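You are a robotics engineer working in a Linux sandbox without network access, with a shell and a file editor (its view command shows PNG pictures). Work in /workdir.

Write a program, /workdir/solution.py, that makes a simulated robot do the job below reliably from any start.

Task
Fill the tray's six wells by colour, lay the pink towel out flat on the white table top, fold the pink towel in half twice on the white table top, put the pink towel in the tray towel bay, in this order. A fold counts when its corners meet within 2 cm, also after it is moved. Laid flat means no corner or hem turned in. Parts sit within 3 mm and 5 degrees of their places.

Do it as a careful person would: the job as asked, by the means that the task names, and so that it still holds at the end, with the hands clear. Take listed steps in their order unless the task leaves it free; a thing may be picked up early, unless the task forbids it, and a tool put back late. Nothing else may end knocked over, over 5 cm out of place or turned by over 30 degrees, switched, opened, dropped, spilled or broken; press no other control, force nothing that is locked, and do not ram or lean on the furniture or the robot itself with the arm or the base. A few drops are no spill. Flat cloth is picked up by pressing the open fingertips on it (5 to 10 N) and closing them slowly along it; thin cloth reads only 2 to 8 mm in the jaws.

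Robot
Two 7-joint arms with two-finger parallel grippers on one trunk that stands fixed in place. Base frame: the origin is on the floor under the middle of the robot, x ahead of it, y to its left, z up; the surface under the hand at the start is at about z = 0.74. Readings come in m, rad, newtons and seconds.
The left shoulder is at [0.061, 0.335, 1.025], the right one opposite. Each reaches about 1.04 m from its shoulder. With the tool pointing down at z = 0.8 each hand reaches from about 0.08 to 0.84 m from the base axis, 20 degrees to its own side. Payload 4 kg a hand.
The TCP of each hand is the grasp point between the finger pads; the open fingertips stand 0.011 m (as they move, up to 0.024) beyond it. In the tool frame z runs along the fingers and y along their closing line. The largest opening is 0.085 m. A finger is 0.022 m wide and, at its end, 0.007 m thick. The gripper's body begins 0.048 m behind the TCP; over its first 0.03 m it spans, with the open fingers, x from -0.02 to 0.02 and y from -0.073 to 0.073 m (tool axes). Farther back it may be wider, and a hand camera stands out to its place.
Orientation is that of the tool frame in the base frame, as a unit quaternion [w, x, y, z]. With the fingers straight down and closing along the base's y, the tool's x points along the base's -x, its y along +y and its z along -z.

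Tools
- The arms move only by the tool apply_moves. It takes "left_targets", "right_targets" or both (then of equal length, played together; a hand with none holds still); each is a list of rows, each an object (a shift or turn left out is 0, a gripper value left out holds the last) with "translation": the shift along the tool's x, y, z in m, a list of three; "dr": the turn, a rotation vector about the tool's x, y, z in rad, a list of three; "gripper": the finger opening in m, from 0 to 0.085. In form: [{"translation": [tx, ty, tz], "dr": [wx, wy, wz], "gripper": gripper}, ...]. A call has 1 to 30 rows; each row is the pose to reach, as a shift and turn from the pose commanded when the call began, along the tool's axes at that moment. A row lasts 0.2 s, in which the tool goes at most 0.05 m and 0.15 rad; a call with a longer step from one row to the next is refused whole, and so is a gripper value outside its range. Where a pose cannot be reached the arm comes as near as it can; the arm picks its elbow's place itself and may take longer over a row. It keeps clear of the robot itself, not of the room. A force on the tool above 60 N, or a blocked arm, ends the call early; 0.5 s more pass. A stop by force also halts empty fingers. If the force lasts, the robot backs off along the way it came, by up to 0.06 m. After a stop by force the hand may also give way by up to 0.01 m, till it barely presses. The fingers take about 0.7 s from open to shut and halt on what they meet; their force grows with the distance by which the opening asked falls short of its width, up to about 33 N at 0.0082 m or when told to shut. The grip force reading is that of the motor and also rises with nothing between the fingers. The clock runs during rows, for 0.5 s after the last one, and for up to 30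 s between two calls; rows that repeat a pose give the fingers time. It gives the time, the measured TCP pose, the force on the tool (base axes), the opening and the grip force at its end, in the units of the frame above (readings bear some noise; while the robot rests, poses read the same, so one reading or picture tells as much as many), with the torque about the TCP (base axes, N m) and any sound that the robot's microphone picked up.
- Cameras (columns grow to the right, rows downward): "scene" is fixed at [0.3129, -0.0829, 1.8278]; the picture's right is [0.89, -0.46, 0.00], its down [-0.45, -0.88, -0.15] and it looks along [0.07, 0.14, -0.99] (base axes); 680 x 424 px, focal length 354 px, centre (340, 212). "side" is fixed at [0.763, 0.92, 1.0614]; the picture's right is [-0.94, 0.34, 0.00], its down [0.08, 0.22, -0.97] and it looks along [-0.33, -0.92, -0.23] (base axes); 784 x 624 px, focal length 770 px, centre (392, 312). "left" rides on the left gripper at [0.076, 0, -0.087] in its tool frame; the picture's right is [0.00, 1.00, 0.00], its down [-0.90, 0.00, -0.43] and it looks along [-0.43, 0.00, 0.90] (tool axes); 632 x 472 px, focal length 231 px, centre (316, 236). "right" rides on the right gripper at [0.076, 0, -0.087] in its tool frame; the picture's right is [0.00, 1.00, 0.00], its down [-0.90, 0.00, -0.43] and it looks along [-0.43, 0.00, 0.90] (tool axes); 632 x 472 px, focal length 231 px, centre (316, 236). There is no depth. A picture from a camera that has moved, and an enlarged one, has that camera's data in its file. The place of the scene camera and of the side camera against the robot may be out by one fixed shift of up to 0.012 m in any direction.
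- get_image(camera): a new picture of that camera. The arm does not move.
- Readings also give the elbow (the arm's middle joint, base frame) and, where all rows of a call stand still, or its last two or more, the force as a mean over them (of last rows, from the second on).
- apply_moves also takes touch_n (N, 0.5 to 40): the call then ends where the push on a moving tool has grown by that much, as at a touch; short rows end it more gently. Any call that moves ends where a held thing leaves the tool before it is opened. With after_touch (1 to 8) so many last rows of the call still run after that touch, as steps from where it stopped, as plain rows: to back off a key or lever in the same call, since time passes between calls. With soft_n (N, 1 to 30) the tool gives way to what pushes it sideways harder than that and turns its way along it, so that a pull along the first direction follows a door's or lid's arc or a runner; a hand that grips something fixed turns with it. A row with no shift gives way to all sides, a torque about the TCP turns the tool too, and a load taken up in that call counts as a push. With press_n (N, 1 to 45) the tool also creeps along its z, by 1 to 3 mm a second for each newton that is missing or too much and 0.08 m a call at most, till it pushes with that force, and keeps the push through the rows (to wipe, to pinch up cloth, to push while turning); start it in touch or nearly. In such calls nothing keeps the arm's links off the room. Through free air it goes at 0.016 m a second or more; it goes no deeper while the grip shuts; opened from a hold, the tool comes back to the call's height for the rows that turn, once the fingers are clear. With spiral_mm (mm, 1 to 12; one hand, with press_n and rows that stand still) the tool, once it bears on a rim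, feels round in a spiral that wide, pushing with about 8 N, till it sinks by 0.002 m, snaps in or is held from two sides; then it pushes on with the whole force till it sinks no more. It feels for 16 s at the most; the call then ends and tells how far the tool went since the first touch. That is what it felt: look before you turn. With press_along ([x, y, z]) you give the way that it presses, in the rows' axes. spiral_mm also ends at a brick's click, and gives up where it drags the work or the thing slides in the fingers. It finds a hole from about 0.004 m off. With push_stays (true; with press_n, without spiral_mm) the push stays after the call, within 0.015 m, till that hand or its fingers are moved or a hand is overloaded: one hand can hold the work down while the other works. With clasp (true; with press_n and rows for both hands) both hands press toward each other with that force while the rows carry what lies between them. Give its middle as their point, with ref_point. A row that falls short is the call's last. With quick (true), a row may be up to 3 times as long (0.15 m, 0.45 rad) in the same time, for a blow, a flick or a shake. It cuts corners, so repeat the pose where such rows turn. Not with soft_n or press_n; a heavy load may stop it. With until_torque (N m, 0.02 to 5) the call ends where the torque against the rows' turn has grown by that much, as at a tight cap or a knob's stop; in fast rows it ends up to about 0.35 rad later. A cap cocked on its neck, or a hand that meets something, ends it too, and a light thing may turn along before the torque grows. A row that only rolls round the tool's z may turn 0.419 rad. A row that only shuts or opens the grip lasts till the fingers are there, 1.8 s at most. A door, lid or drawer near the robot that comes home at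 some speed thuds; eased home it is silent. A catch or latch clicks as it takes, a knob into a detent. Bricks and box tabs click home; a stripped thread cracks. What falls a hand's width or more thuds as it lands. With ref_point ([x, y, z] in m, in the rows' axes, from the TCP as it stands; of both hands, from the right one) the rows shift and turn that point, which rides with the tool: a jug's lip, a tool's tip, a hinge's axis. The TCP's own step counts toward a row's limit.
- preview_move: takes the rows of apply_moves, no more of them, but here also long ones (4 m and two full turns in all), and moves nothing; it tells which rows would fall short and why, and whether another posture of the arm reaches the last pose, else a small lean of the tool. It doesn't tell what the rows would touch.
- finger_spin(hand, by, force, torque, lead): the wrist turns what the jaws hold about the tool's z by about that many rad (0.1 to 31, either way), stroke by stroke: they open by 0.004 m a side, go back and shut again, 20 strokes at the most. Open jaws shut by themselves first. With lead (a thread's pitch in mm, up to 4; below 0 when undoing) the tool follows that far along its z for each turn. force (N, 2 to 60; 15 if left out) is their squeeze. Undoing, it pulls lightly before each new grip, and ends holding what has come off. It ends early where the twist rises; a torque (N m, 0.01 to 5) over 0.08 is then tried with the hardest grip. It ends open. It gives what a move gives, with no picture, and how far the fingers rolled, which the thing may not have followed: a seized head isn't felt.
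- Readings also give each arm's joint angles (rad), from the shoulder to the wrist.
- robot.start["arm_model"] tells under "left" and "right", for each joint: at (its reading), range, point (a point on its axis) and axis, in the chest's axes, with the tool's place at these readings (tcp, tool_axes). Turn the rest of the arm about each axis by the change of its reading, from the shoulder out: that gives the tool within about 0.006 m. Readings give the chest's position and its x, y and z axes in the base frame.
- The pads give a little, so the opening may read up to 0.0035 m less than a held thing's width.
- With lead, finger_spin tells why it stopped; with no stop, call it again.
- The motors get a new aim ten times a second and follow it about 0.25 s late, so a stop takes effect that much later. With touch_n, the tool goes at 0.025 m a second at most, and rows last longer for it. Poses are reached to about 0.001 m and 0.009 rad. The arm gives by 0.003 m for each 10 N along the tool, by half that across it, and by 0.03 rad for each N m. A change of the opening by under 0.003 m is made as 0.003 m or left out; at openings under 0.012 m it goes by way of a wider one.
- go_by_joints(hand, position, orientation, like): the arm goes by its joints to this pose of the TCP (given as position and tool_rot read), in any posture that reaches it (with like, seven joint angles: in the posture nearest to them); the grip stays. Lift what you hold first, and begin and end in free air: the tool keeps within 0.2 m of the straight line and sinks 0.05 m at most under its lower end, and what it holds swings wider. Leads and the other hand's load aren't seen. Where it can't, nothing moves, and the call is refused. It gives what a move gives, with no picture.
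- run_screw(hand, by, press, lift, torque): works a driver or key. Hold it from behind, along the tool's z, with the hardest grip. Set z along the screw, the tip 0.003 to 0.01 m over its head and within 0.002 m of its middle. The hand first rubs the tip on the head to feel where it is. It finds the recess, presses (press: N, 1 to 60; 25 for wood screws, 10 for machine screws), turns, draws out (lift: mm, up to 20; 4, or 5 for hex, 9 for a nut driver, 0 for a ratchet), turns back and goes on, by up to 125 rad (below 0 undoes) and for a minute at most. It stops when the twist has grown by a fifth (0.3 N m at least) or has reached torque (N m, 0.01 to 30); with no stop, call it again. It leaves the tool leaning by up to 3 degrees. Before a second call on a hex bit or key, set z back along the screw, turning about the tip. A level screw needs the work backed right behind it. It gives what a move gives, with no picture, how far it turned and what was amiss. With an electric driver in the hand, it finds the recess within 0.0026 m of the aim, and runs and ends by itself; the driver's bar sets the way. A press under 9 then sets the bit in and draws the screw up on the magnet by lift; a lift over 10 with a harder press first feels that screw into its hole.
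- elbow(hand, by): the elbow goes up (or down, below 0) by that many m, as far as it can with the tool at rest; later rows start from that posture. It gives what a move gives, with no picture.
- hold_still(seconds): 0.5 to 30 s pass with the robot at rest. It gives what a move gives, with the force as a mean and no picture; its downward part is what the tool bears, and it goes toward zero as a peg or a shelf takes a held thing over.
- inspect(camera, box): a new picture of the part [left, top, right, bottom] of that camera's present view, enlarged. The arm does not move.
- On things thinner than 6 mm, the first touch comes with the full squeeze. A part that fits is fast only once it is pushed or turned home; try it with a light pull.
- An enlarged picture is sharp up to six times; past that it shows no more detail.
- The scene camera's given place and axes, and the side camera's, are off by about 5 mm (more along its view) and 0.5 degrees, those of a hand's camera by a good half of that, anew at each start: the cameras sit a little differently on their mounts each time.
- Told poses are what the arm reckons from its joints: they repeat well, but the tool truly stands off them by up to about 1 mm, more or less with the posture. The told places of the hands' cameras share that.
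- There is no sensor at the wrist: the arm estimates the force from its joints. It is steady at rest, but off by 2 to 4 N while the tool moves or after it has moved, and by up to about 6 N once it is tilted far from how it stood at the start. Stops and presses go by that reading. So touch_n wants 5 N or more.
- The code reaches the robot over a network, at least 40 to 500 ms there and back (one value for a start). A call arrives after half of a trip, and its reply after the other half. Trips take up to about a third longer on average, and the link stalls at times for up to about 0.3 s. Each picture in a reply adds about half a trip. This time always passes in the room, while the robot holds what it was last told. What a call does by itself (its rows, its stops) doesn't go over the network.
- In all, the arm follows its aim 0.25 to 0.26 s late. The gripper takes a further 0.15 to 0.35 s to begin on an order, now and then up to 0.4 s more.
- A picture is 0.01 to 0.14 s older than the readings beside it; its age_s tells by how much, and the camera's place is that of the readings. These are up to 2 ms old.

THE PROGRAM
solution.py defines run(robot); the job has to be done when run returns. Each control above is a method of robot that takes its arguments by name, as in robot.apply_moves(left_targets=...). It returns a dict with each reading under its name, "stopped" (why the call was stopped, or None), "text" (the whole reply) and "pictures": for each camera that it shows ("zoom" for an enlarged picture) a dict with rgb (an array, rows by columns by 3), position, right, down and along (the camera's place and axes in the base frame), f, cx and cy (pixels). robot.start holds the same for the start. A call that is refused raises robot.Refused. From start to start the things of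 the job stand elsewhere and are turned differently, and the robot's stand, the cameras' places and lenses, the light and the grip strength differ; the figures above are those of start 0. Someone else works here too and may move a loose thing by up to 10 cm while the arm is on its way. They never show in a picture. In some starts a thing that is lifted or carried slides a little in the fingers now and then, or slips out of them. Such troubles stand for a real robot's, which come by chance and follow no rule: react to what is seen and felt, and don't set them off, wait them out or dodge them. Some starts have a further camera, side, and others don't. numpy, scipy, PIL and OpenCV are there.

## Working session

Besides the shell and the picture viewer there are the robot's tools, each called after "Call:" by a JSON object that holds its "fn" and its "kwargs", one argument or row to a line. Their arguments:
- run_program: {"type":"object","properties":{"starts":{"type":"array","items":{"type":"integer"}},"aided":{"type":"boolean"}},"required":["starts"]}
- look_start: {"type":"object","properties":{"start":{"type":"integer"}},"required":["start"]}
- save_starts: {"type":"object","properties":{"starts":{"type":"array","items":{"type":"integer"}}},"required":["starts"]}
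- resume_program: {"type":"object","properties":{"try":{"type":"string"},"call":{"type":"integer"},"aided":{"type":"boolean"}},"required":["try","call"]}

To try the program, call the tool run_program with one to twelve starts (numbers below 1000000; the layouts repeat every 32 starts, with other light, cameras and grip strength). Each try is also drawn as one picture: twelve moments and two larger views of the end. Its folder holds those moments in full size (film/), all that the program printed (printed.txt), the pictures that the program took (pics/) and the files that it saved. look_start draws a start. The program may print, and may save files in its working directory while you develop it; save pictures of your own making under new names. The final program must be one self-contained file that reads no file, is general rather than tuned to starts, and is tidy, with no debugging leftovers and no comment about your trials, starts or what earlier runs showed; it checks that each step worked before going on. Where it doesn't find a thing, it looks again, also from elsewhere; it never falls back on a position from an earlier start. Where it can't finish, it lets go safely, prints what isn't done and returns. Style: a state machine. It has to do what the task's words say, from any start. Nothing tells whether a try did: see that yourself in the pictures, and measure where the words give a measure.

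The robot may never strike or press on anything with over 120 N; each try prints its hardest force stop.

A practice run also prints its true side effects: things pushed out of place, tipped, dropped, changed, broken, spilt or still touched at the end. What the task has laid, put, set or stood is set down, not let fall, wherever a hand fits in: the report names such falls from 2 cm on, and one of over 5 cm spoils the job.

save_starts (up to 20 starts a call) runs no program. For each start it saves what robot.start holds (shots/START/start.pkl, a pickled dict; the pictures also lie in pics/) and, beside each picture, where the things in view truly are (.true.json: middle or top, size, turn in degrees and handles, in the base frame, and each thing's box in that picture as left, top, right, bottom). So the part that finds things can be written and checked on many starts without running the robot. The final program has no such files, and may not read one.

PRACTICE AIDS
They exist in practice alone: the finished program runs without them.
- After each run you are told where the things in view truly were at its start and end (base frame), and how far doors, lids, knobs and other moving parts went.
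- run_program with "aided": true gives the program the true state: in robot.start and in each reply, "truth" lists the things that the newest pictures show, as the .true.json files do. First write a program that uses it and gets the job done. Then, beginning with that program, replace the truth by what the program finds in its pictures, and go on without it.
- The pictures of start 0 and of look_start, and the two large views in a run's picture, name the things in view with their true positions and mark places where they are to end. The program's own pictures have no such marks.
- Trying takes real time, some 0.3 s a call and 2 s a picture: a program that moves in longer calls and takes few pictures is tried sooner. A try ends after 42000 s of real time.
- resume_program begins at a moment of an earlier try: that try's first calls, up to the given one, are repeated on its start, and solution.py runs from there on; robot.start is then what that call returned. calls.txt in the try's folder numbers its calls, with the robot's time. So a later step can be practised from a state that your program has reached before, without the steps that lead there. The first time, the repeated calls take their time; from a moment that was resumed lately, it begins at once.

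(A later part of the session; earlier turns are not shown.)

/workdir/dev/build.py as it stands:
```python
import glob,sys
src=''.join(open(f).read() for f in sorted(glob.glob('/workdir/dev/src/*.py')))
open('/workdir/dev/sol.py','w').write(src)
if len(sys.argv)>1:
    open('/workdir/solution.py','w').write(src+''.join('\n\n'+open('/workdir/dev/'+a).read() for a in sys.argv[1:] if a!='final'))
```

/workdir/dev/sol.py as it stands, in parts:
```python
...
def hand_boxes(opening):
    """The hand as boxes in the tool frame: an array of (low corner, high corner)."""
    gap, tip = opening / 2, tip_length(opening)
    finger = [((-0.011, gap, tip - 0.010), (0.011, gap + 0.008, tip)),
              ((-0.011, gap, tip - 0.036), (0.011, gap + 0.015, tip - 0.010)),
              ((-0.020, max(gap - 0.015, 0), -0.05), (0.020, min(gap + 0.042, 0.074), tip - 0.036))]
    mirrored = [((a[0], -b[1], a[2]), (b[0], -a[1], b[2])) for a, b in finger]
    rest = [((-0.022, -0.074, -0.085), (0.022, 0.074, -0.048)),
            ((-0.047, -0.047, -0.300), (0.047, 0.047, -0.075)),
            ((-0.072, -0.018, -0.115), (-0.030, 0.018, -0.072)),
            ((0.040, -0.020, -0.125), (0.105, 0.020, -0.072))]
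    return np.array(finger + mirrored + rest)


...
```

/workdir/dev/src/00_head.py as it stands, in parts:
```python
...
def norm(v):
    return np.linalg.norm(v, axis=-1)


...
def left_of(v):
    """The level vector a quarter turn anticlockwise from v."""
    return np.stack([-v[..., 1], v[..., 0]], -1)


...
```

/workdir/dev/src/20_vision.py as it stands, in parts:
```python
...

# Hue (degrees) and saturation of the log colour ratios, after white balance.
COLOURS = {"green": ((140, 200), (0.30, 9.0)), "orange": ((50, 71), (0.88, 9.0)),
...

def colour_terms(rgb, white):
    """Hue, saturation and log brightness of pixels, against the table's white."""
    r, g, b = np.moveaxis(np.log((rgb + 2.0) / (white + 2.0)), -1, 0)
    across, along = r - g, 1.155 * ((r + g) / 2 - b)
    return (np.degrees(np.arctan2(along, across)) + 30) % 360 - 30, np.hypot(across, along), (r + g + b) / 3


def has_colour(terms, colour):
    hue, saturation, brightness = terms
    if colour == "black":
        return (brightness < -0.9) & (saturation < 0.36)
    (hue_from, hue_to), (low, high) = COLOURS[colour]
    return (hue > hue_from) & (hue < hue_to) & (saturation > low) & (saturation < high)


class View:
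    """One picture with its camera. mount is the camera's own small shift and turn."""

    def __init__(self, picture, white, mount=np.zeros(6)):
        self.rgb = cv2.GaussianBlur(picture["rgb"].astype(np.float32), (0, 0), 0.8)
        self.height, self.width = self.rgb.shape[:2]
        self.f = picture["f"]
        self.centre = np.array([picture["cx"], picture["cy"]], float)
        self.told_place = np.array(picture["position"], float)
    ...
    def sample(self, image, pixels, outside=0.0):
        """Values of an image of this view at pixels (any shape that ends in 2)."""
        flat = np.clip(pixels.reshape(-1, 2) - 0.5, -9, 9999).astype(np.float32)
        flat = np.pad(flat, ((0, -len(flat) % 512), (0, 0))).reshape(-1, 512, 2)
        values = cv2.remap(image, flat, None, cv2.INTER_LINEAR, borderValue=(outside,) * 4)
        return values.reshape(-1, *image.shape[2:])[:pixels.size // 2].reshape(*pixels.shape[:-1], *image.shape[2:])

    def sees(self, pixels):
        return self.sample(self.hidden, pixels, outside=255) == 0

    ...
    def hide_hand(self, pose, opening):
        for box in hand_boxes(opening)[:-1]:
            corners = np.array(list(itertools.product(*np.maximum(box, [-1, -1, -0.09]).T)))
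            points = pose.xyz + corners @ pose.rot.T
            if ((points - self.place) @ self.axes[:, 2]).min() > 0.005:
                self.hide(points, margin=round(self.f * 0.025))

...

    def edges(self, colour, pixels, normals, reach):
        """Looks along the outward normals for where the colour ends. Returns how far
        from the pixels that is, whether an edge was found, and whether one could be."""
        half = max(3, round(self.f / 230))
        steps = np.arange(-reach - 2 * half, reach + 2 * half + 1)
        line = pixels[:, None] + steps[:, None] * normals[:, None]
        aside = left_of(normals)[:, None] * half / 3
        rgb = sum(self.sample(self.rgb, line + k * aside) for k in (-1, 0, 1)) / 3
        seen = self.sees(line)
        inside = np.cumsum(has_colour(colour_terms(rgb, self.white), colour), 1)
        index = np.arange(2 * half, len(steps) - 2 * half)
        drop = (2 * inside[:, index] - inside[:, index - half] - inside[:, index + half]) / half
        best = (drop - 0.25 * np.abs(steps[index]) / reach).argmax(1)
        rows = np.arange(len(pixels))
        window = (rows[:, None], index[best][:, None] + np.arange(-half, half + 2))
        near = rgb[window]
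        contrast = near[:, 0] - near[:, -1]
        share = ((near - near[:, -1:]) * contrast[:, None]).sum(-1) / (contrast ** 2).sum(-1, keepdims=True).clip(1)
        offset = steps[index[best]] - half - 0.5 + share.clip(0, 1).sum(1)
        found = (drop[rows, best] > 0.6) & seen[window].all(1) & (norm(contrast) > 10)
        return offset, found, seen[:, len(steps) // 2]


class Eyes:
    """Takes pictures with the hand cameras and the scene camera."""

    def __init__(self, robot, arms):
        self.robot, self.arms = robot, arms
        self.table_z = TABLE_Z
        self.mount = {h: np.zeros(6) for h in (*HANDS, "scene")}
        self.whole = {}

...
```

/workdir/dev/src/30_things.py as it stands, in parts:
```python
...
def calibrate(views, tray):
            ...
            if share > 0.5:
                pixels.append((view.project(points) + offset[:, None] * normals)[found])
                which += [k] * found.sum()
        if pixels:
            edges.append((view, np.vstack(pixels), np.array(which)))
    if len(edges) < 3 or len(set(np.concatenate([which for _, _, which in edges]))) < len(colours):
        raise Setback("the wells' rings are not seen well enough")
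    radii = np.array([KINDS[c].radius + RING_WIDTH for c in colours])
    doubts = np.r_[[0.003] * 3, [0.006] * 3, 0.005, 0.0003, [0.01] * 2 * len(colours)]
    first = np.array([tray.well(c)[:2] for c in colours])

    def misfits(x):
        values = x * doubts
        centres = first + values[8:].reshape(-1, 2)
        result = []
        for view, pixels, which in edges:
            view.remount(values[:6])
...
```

View /workdir/dev/m1.png

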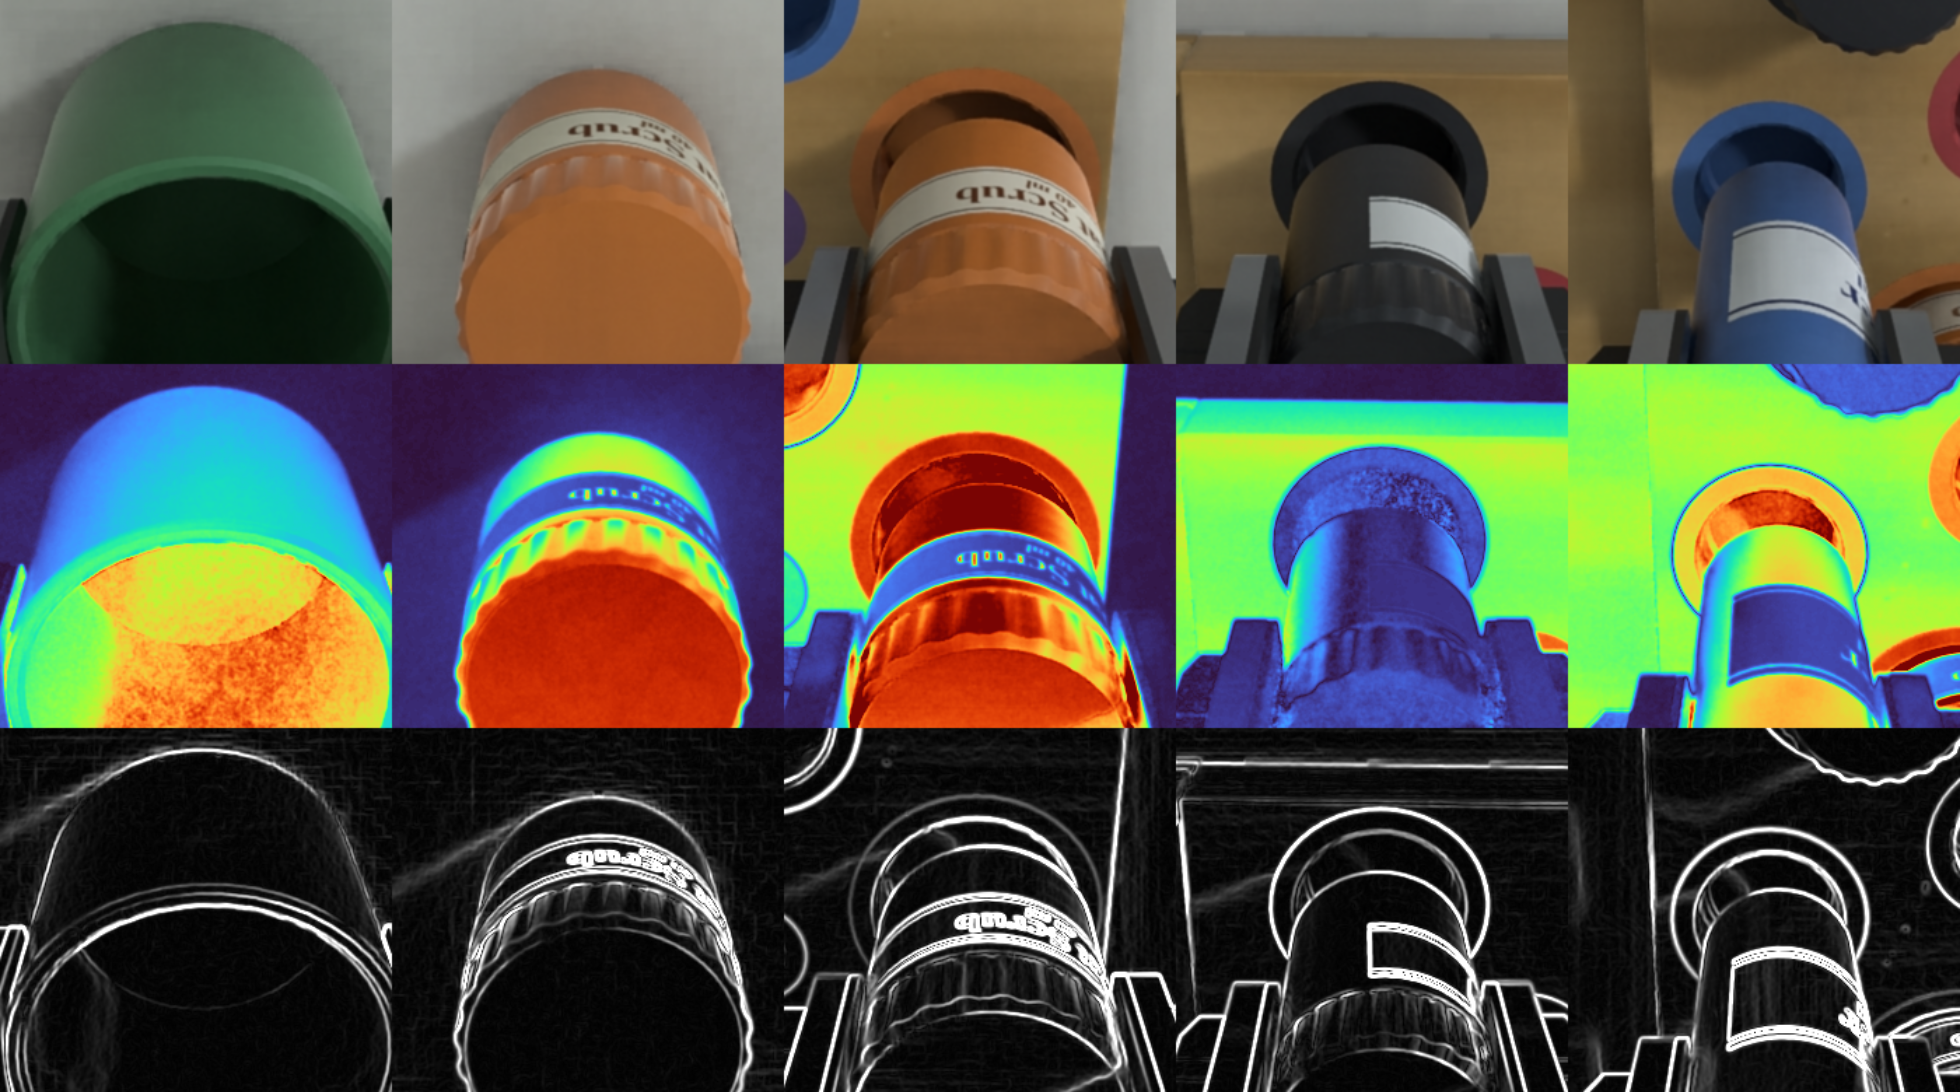

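```bash
cd /workdir/dev; python3 - <<'E'
import re
p='src/20_vision.py'; s=open(p).read()
a=s.index('# Hue (degrees)'); b=s.index('def colour_terms')
s=s[:a]+'''# Hue (degrees) and saturation of the log colour ratios, after white balance: the range
# of the hue, then the least saturation where a gloss pales it, the usual least and the most.
COLOURS = {"green": (135, 205, 0.12, 0.22, 9.0), "orange": (44, 68, 0.30, 0.74, 9.0),
           "red": (4, 42, 0.30, 0.66, 9.0), "blue": (215, 264, 0.12, 0.30, 9.0),
           "purple": (266, 325, 0.12, 0.21, 9.0), "wood": (60, 88, 0.30, 0.36, 0.88),
           "pink": (-14, 38, 0.14, 0.19, 0.72)}


'''+s[b:]
a=s.index('def has_colour'); b=s.index('class View')
s=s[:a]+'''def has_colour(terms, colour, pale=False):
    hue, saturation, brightness = terms
    if colour == "black":
        return (brightness < (-0.7 if pale else -0.9)) & (saturation < (0.42 if pale else 0.36))
    hue_from, hue_to, palest, least, most = COLOURS[colour]
    return (hue > hue_from) & (hue < hue_to) & (saturation > (palest if pale else least)) & (saturation < most)


'''+s[b:]
a=s.index('    def edges('); b=s.index('class Eyes')
s=s[:a]+'''    def edges(self, colour, pixels, normals, reach):
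        """Looks along the outward normals for the edge at which the colour ends. Returns how
        far from the pixels that is, whether an edge was found, and whether one could be."""
        half = max(2, round(self.f / 200))
        steps = np.arange(-reach - half - 1, reach + half + 2)
        line = pixels[:, None] + steps[:, None] * normals[:, None]
        aside = left_of(normals)[:, None] * half / 4
        rgb = sum(self.sample(self.rgb, line + k * aside) for k in range(-2, 3)) / 5
        seen = self.sees(line)
        coloured = np.cumsum(has_colour(colour_terms(rgb, self.white), colour, pale=True), 1)
        slope = norm(np.gradient(rgb, axis=1))
        at = np.arange(half + 1, len(steps) - half - 1)
        inside = (coloured[:, at - 1] - coloured[:, at - half - 1]) / half
        outside = (coloured[:, at + half + 1] - coloured[:, at + 1]) / half
        peak = (slope[:, at] >= slope[:, at - 1]) & (slope[:, at] > slope[:, at + 1]) & seen[:, at]
        quality = peak * slope[:, at] / (slope[:, at] + 4) * inside * (1 - 0.6 * outside)
        best = (quality * np.exp(-(steps[at] / reach) ** 2)).argmax(1)
        rows = np.arange(len(pixels))
        before, top, after = (slope[rows, at[best] + k] for k in (-1, 0, 1))
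        offset = steps[at[best]] + 0.5 * (after - before) / np.maximum(2 * top - before - after, 1e-6)
        return offset, quality[rows, best] > 0.17, seen[:, len(steps) // 2]


'''+s[b:]
s=s.replace("round(self.f * 0.025)","round(self.f * 0.015)")
open(p,'w').write(s)
p='src/10_motion.py'; s=open(p).read()
s=s.replace("max(gap - 0.015, 0)","gap")
open(p,'w').write(s)
p='src/30_things.py'; s=open(p).read()
s=s.replace("[0.006] * 3, 0.005,","[0.006] * 3, 0.0003,")
open(p,'w').write(s)
E
python3 build.py; python3 t3.py
```

```text
[0.345 0.321 0.764] [1. 0. 0.] {'green': array([0.071, 0.105]), 'orange': array([0.009, 0.123]), 'black': array([-0.087,  0.097]), 'red': array([-0.051,  0.129]), 'blue': array([-0.033,  0.081]), 'purple': array([0.019, 0.077])} 0.04679250717163086
[-2.6459 -2.076  -2.7154  3.8386 -4.1869 -0.5399] [0.3428 0.3177 0.764 ] {'green': array([0.0714, 0.1049]), 'orange': array([0.0091, 0.1239]), 'black': array([-0.0881,  0.097 ]), 'red': array([-0.0511,  0.1294]), 'blue': array([-0.0327,  0.0813]), 'purple': array([0.0195, 0.0756])} 8.886481601701537e-05 0.2188866138458252
{'green': array([0.4142, 0.4227, 0.764 ]), 'orange': array([0.3519, 0.4416, 0.764 ]), 'black': array([0.2547, 0.4147, 0.764 ]), 'red': array([0.2917, 0.4471, 0.764 ]), 'blue': array([0.3101, 0.399 , 0.764 ]), 'purple': array([0.3623, 0.3933, 0.764 ])}
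[0.     0.0001 0.    ] 0.9722222222222222
[ 0.     -0.0001  0.    ] 0.9791666666666666
[-0.0001  0.0002  0.    ] 0.9861111111111112
[ 0.     -0.0001  0.    ] 0.9791666666666666
green (array([-0.0134, -0.0064]), np.float64(0.55668358714044)) 0.05427217483520508
orange (array([-0.0008, -0.0005]), np.float64(0.5680473372781065)) 0.04990792274475098
black (array([ 0.0029, -0.0139]), np.float64(0.5538656527249683)) 0.051239013671875
red (array([ 0.0011, -0.0015]), np.float64(0.5106035889070146)) 0.05225801467895508
blue (array([ 0.0004, -0.0013]), np.float64(0.4124203821656051)) 0.05391192436218262
purple None 0.044328927993774414
green pre [ 0.3064 -0.8994] 0.97 -101.0 0.01632523536682129 in tool [-0.2749  0.116  90.5504]
   held [-0.1315  0.1206 45.9084] 0.96 0.09340304106603388 0.7399770837084418
   over [-0.089   0.1104 45.9214] 0.83 0.16908374277503727
   tray [0.4143 0.4225 0.764 ] 1.0 foot [0.4183 0.4244 0.778 ]
orange pre [ 0.5589 -1.2573] 0.92 -112.0 0.014199495315551758 in tool [-0.1583  0.9651 94.6458]
   held [-0.4226  0.0757 48.6423] 0.9 0.06920579429413318 0.7401834081632621
   over [-0.2988  0.1052 48.3907] 0.96 0.43951992186510525
   tray [0.3564 0.4421 0.764 ] 0.9318181818181818 foot [0.3536 0.4436 0.7796]
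black pre [ 0.6005 -0.9838] 0.82 164.0 0.014164924621582031 in tool [ 1.0741 -0.327  96.0853]
   held [-0.8516 -0.0788 50.552 ] 0.83 0.11904654653416705 0.7400169772768852
   over [-0.7531  0.1141 50.5208] 0.86 0.2739180328875154
   tray [0.259  0.4171 0.764 ] 1.0 foot [0.2593 0.4168 0.779 ]
blue pre [ 0.0914 -1.6803] 0.68 -170.0 0.013890504837036133 in tool [ -0.8479   0.2319 128.8713]
   held [-0.1693 -0.1732 67.1384] 0.66 0.9085668924270638 0.7393611965062108
   over [ 0.0339  0.0566 66.7256] 0.47 0.9885512620992475
   tray [0.31   0.3991 0.764 ] 0.14285714285714285 foot [0.3156 0.4023 0.7784]
purple pre [-0.0891 -0.615 ] 0.78 142.56246849996316 0.01422882080078125 in tool [  0.3707   1.7487 156.4948]
   held [ -0.7667   0.3896 113.0891] 0.97 0.18281567759032047 0.7384993360854026
   over [ -0.7737   0.3778 113.3671] 0.54 0.2698179669145855
   tray [0.3671 0.3943 0.764 ] 0.7933333333333333 foot [0.3652 0.3964 0.7788]
```

View /workdir/dev/m1.png

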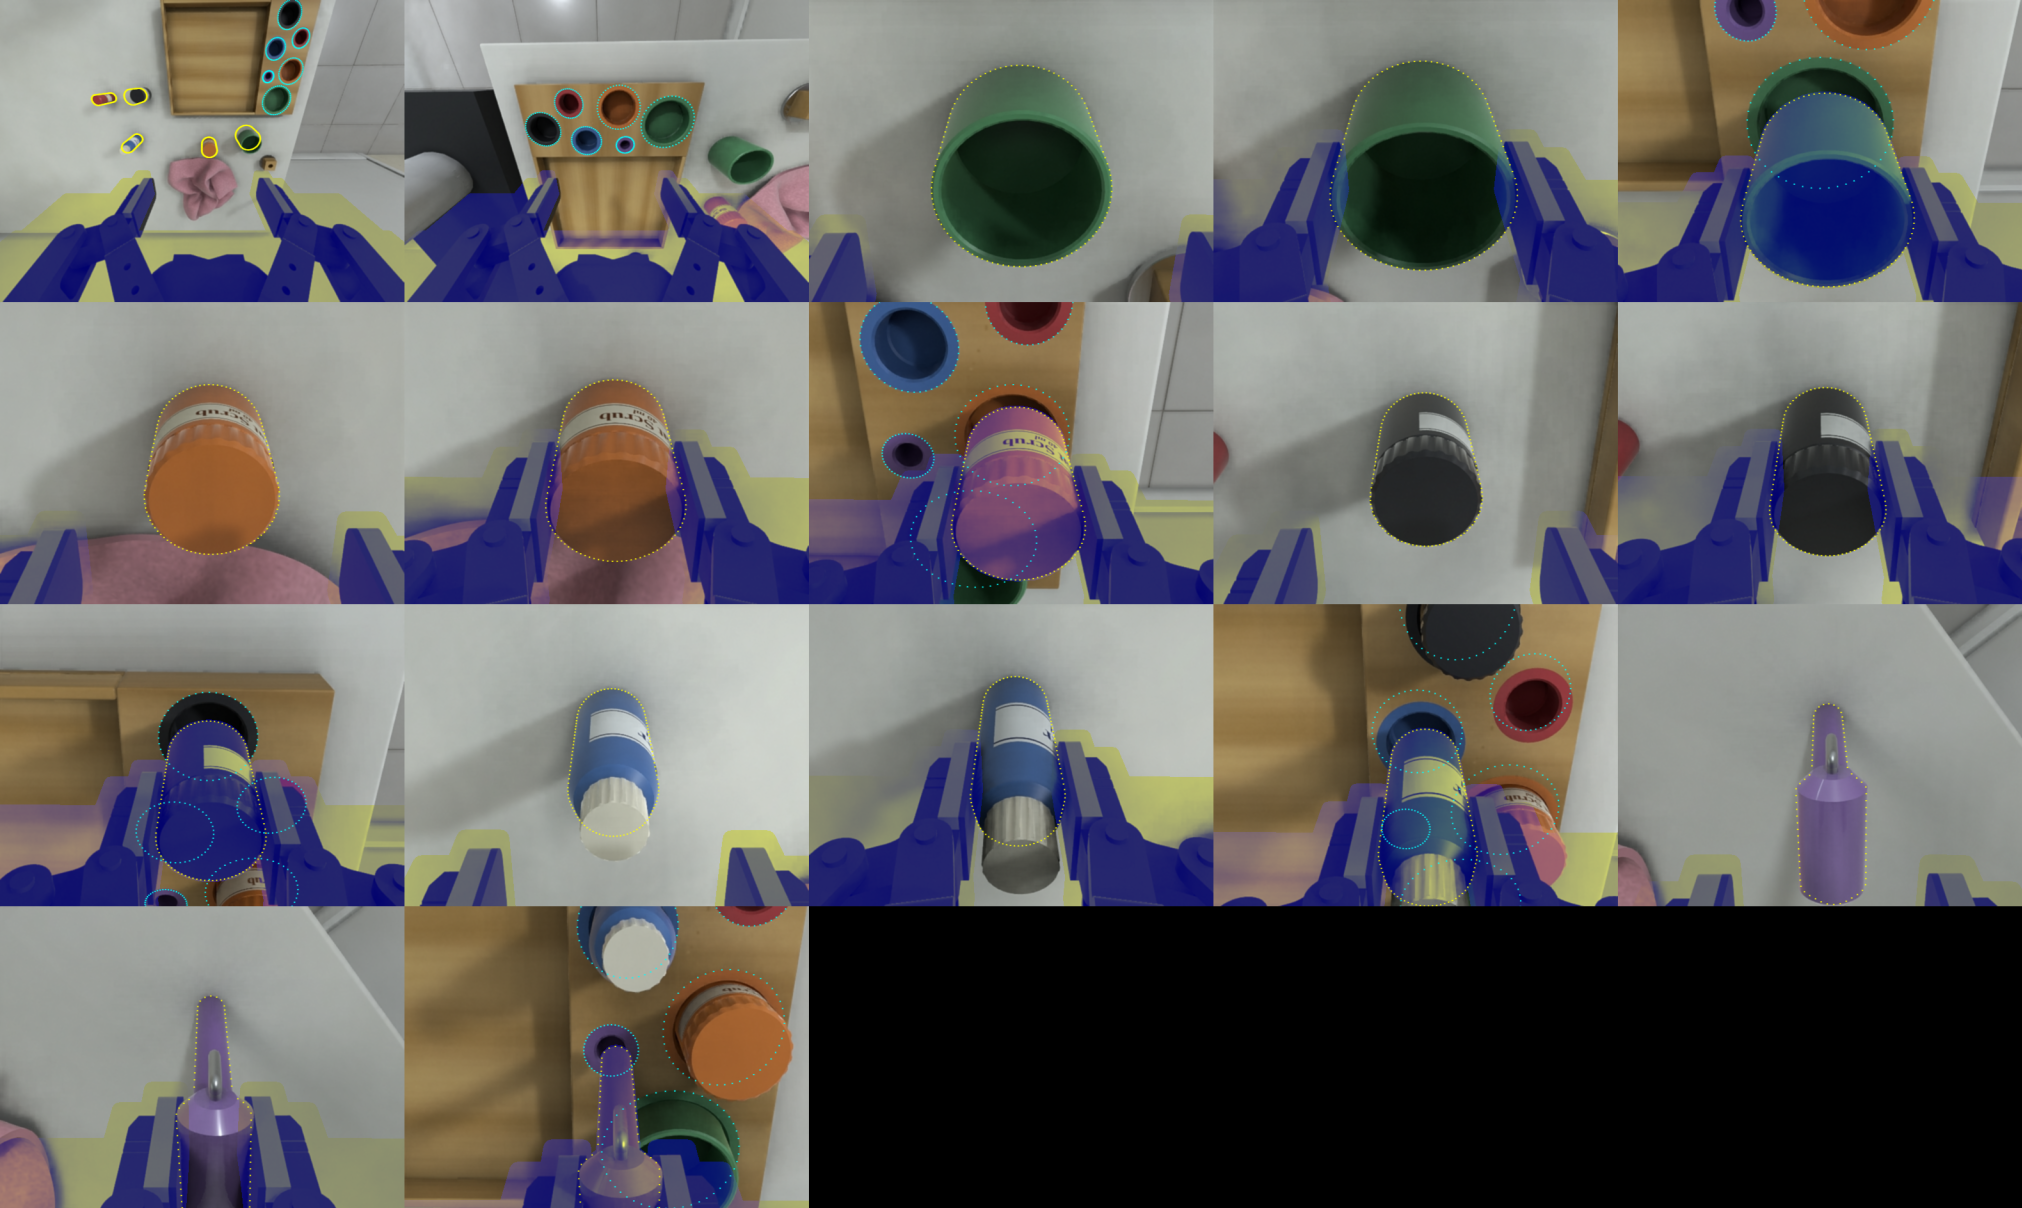

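```bash
cd /workdir; ls; ls dev dev/src runs 2>/dev/null; cat dev/src/00_head.py dev/src/10_motion.py
```

```text
dev
pics
runs
shots
solution.py
start0
dev:
build.py
cams.py
col.py
e1.py
e2.py
e3.py
lib0.py
m1.png
m2.png
mont.py
sol.py
src
summ.py
summ2.py
t1.py
t2.py
t3.py
t4.py
util.py

dev/src:
00_head.py
10_motion.py
20_vision.py
30_things.py

runs:
003_start0
004_start0
005_start0
006_start1
"""Fill the tray's wells by colour, lay the towel flat, fold it twice and put it in the bay.

The job is a state machine (see Job.STATES). Every place that a hand goes to is
measured in pictures of the present start; only the shapes and colours of the
things and the robot's own build are known beforehand. Units: m, rad, N, s.
"""
import functools
import itertools
import math
from dataclasses import dataclass

import cv2
import numpy as np
from scipy.optimize import least_squares
from scipy.spatial.transform import Rotation

HANDS = ("left", "right")
UP = np.array([0.0, 0.0, 1.0])
TABLE_Z = 0.74


class Setback(Exception):
    """A step did not work; the state machine decides how to go on."""


def unit(v):
    v = np.asarray(v, float)
    return v / np.maximum(np.linalg.norm(v, axis=-1, keepdims=True), 1e-12)


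def norm(v):
    return np.linalg.norm(v, axis=-1)


def at_height(xy, z):
    xy = np.asarray(xy, float)[..., :2]
    return np.concatenate([xy, np.broadcast_to(z, xy.shape[:-1])[..., None]], -1)


def heading(angle):
    return np.stack([np.cos(angle), np.sin(angle)], -1)


def angle_of(v):
    return math.atan2(v[1], v[0])


def left_of(v):
    """The level vector a quarter turn anticlockwise from v."""
    return np.stack([-v[..., 1], v[..., 0]], -1)


def nearest_turn(angle, to, period=2 * math.pi):
    """The angle, changed by whole periods to lie nearest to another."""
    return to + (angle - to + period / 2) % period - period / 2


def turn_about(rotvec):
    return Rotation.from_rotvec(rotvec).as_matrix()


# ------------------------------------------------------------------ the arms

TOOL_DOWN = np.diag([-1.0, 1.0, -1.0])
FULL_OPEN = 0.085
ROW_TIME = 0.2
MAX_ROWS = 30
WRIST_TO_TCP = 0.309
WRIST_RANGE = (0.262, 0.718)      # distance of the wrist from the shoulder
YAW_RANGE = math.radians(135)     # to either side of the last joint's middle


def tip_length(opening):
    """How far the fingertips stand beyond the TCP; they swing on links."""
    return math.sqrt(0.057 ** 2 - (opening / 2 - 0.006) ** 2) - 0.0327


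def hand_boxes(opening):
    """The hand as boxes in the tool frame: an array of (low corner, high corner)."""
    gap, tip = opening / 2, tip_length(opening)
    finger = [((-0.011, gap, tip - 0.010), (0.011, gap + 0.008, tip)),
              ((-0.011, gap, tip - 0.036), (0.011, gap + 0.015, tip - 0.010)),
              ((-0.020, gap, -0.05), (0.020, min(gap + 0.042, 0.074), tip - 0.036))]
    mirrored = [((a[0], -b[1], a[2]), (b[0], -a[1], b[2])) for a, b in finger]
    rest = [((-0.022, -0.074, -0.085), (0.022, 0.074, -0.048)),
            ((-0.047, -0.047, -0.300), (0.047, 0.047, -0.075)),
            ((-0.072, -0.018, -0.115), (-0.030, 0.018, -0.072)),
            ((0.040, -0.020, -0.125), (0.105, 0.020, -0.072))]
    return np.array(finger + mirrored + rest)


class Pose:
    """A place of the TCP. The tool points down, turned by yaw about the vertical
    (not wrapped), then leant so that the fingers point along the level vector lean."""

    def __init__(self, xyz, yaw, lean=(0.0, 0.0), grip=None):
        self.xyz = np.array(xyz, float)
        self.yaw = float(yaw)
        self.lean = np.array(lean, float)
        self.grip = grip

    @classmethod
    def of(cls, xyz, rot, near_yaw):
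        z = rot[:, 2]
        lean = unit(z[:2]) * math.atan2(norm(z[:2]), -z[2])
        level = turn_about([lean[1], -lean[0], 0.0]).T @ rot @ TOOL_DOWN
        return cls(xyz, nearest_turn(angle_of(level[:, 0]), near_yaw), lean)

    def rot(self):
        return turn_about([self.lean[1], -self.lean[0], 0.0]) @ turn_about(UP * self.yaw) @ TOOL_DOWN

    def but(self, xyz=None, z=None, by=0.0, yaw=None, lean=None, grip=None):
        xyz = self.xyz if xyz is None else xyz
        return Pose((xyz if z is None else at_height(xyz, z)) + np.asarray(by),
                    self.yaw if yaw is None else yaw, self.lean if lean is None else lean, grip)

    def towards(self, other, share):
        return Pose(self.xyz + share * (other.xyz - self.xyz), self.yaw + share * (other.yaw - self.yaw),
                    self.lean + share * (other.lean - self.lean), other.grip)

    def turn_to(self, other):
        return math.hypot(other.yaw - self.yaw, norm(other.lean - self.lean))

    def clearance(self, opening, points):
        """The distance of each point from the hand."""
        local = ((points - self.xyz) @ self.rot)[:, None]
        boxes = hand_boxes(opening)
        return norm(np.maximum(np.maximum(boxes[:, 0] - local, local - boxes[:, 1]), 0)).min(1)


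class Arms:
    """Moves the hands along paths of poses and keeps their latest readings."""

    def __init__(self, robot):
        self.robot = robot
        self.reading = robot.start
        chest = np.array(robot.start["chest position"])
        self.shoulder = {h: chest + robot.start["arm_model"][h]["point"][1] for h in HANDS}
        self.opening = {h: FULL_OPEN for h in HANDS}
        self.aim = {}
        for h in HANDS:
            self.forget_aim(h)

    def pose(self, hand):
        """The measured pose."""
        w, x, y, z = self.reading[hand + "_tool_rot"]
        near = self.aim[hand].yaw if hand in self.aim else self.yaw_by_joints(hand)
        return Pose.of(self.reading[hand + "_position"], Rotation.from_quat([x, y, z, w]).as_matrix(), near)

    def yaw_by_joints(self, hand):
        roll = self.reading[hand + "_joint angles"][6] * (-1 if hand == "left" else 1)
        return self.middle_yaw(hand, self.reading[hand + "_position"]) + roll

    def forget_aim(self, hand):
        self.aim.pop(hand, None)
        self.aim[hand] = self.pose(hand)

    def width(self, hand):
        return self.reading[hand + "_grip_width"]

    def middle_yaw(self, hand, xy):
        """The yaw at which the last joint is in the middle of its range."""
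        return angle_of(np.asarray(xy)[:2] - self.shoulder[hand][:2]) - math.pi

    def reaches(self, hand, pose):
        wrist = pose.xyz - WRIST_TO_TCP * pose.rot[:, 2]
        return (WRIST_RANGE[0] <= norm(wrist - self.shoulder[hand]) <= WRIST_RANGE[1]
                and abs(pose.yaw - self.middle_yaw(hand, wrist)) <= YAW_RANGE)

    def leant_into_reach(self, hand, pose):
        """The pose, leant as little as it takes for the arm to get there."""
        outward = unit((pose.xyz - self.shoulder[hand])[:2])
        for lean in sorted(np.arange(-0.5, 1.1, 0.04), key=abs):
            leant = pose.but(lean=pose.lean + lean * outward, grip=pose.grip)
            if self.reaches(hand, leant):
                return leant
        return pose

    def move(self, paths, speed=0.24, rest=0, **options):
        """Goes through the poses given for each hand, all hands in step. Returns why
        it was stopped, or None; a pose that is not reached counts as a stop."""
        tracks = self._tracks({h: p if isinstance(p, list) else [p] for h, p in paths.items()}, speed, rest)
        count = len(next(iter(tracks.values())))
        start = 0
        while start < count:
            end = start + 1
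            while end < min(count, start + MAX_ROWS) and all(
                    self.aim[h].turn_to(t[end]) < 2.9 for h, t in tracks.items()):
                end += 1
            stopped = self._play({h: t[start:end] for h, t in tracks.items()}, options)
            if stopped:
                return stopped
            start = end
        return None

    def _tracks(self, paths, speed, rest):
        tracks = {h: [] for h in paths}
        last = {h: self.aim[h] for h in paths}
        for goals in zip(*paths.values()):
            goals = dict(zip(paths, goals))
            rows = max(max(norm(g.xyz - last[h].xyz) / (speed * ROW_TIME), last[h].turn_to(g) / 0.14)
                       for h, g in goals.items())
            rows = max(1, math.ceil(rows))
            for h, goal in goals.items():
                tracks[h] += [last[h].towards(goal, (i + 1) / rows) for i in range(rows)]
            last = goals
        return {h: t + t[-1:] * rest for h, t in tracks.items()}

    def _play(self, tracks, options):
        targets = {}
        for h, track in tracks.items():
            aim = self.aim[h]
            rows = targets[h + "_targets"] = []
            for pose in track:
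                rows.append({"translation": (aim.rot.T @ (pose.xyz - aim.xyz)).tolist(),
                             "dr": Rotation.from_matrix(aim.rot.T @ pose.rot).as_rotvec().tolist()})
                if pose.grip is not None:
                    rows[-1]["gripper"] = self.opening[h] = float(np.clip(pose.grip, 0, FULL_OPEN))
        self.reading = self.robot.apply_moves(**targets, **options)
        stopped = self.reading["stopped"]
        if not stopped and "out of reach" in self.reading["text"]:
            stopped = "out of reach"
        for h, track in tracks.items():
            measured = self.pose(h) if stopped else Pose.of(self.pose(h).xyz, self.pose(h).rot, track[-1].yaw)
            settled = not stopped and not options and norm(measured.xyz - track[-1].xyz) < 0.002
            self.aim[h] = track[-1].towards(measured, 0.3 if settled else 1.0)
        return stopped

    def go(self, paths, **options):
        """A move that has to get to its end."""
        stopped = self.move(paths, **options)
        if stopped:
            raise Setback("a move was stopped: " + stopped)

    def grip(self, hand, opening):
        return self.move({hand: self.aim[hand].but(grip=opening)})

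    def swing(self, hand, pose):
        """Goes through free air by the joints and ends with the elbow up."""
        side = -1 if hand == "left" else 1
        middle = self.middle_yaw(hand, pose.xyz)
        like = [side * (middle + math.pi), 0.5, 0.0, 1.5, 0.0, 1.1, side * (pose.yaw - middle)]
        x, y, z, w = Rotation.from_matrix(pose.rot).as_quat().tolist()
        try:
            self.reading = self.robot.go_by_joints(hand=hand, position=pose.xyz.tolist(),
                                                   orientation=[w, x, y, z], like=like)
        except self.robot.Refused as refusal:
            raise Setback(f"the {hand} arm finds no way: {refusal}") from None
        self.forget_aim(hand)
```

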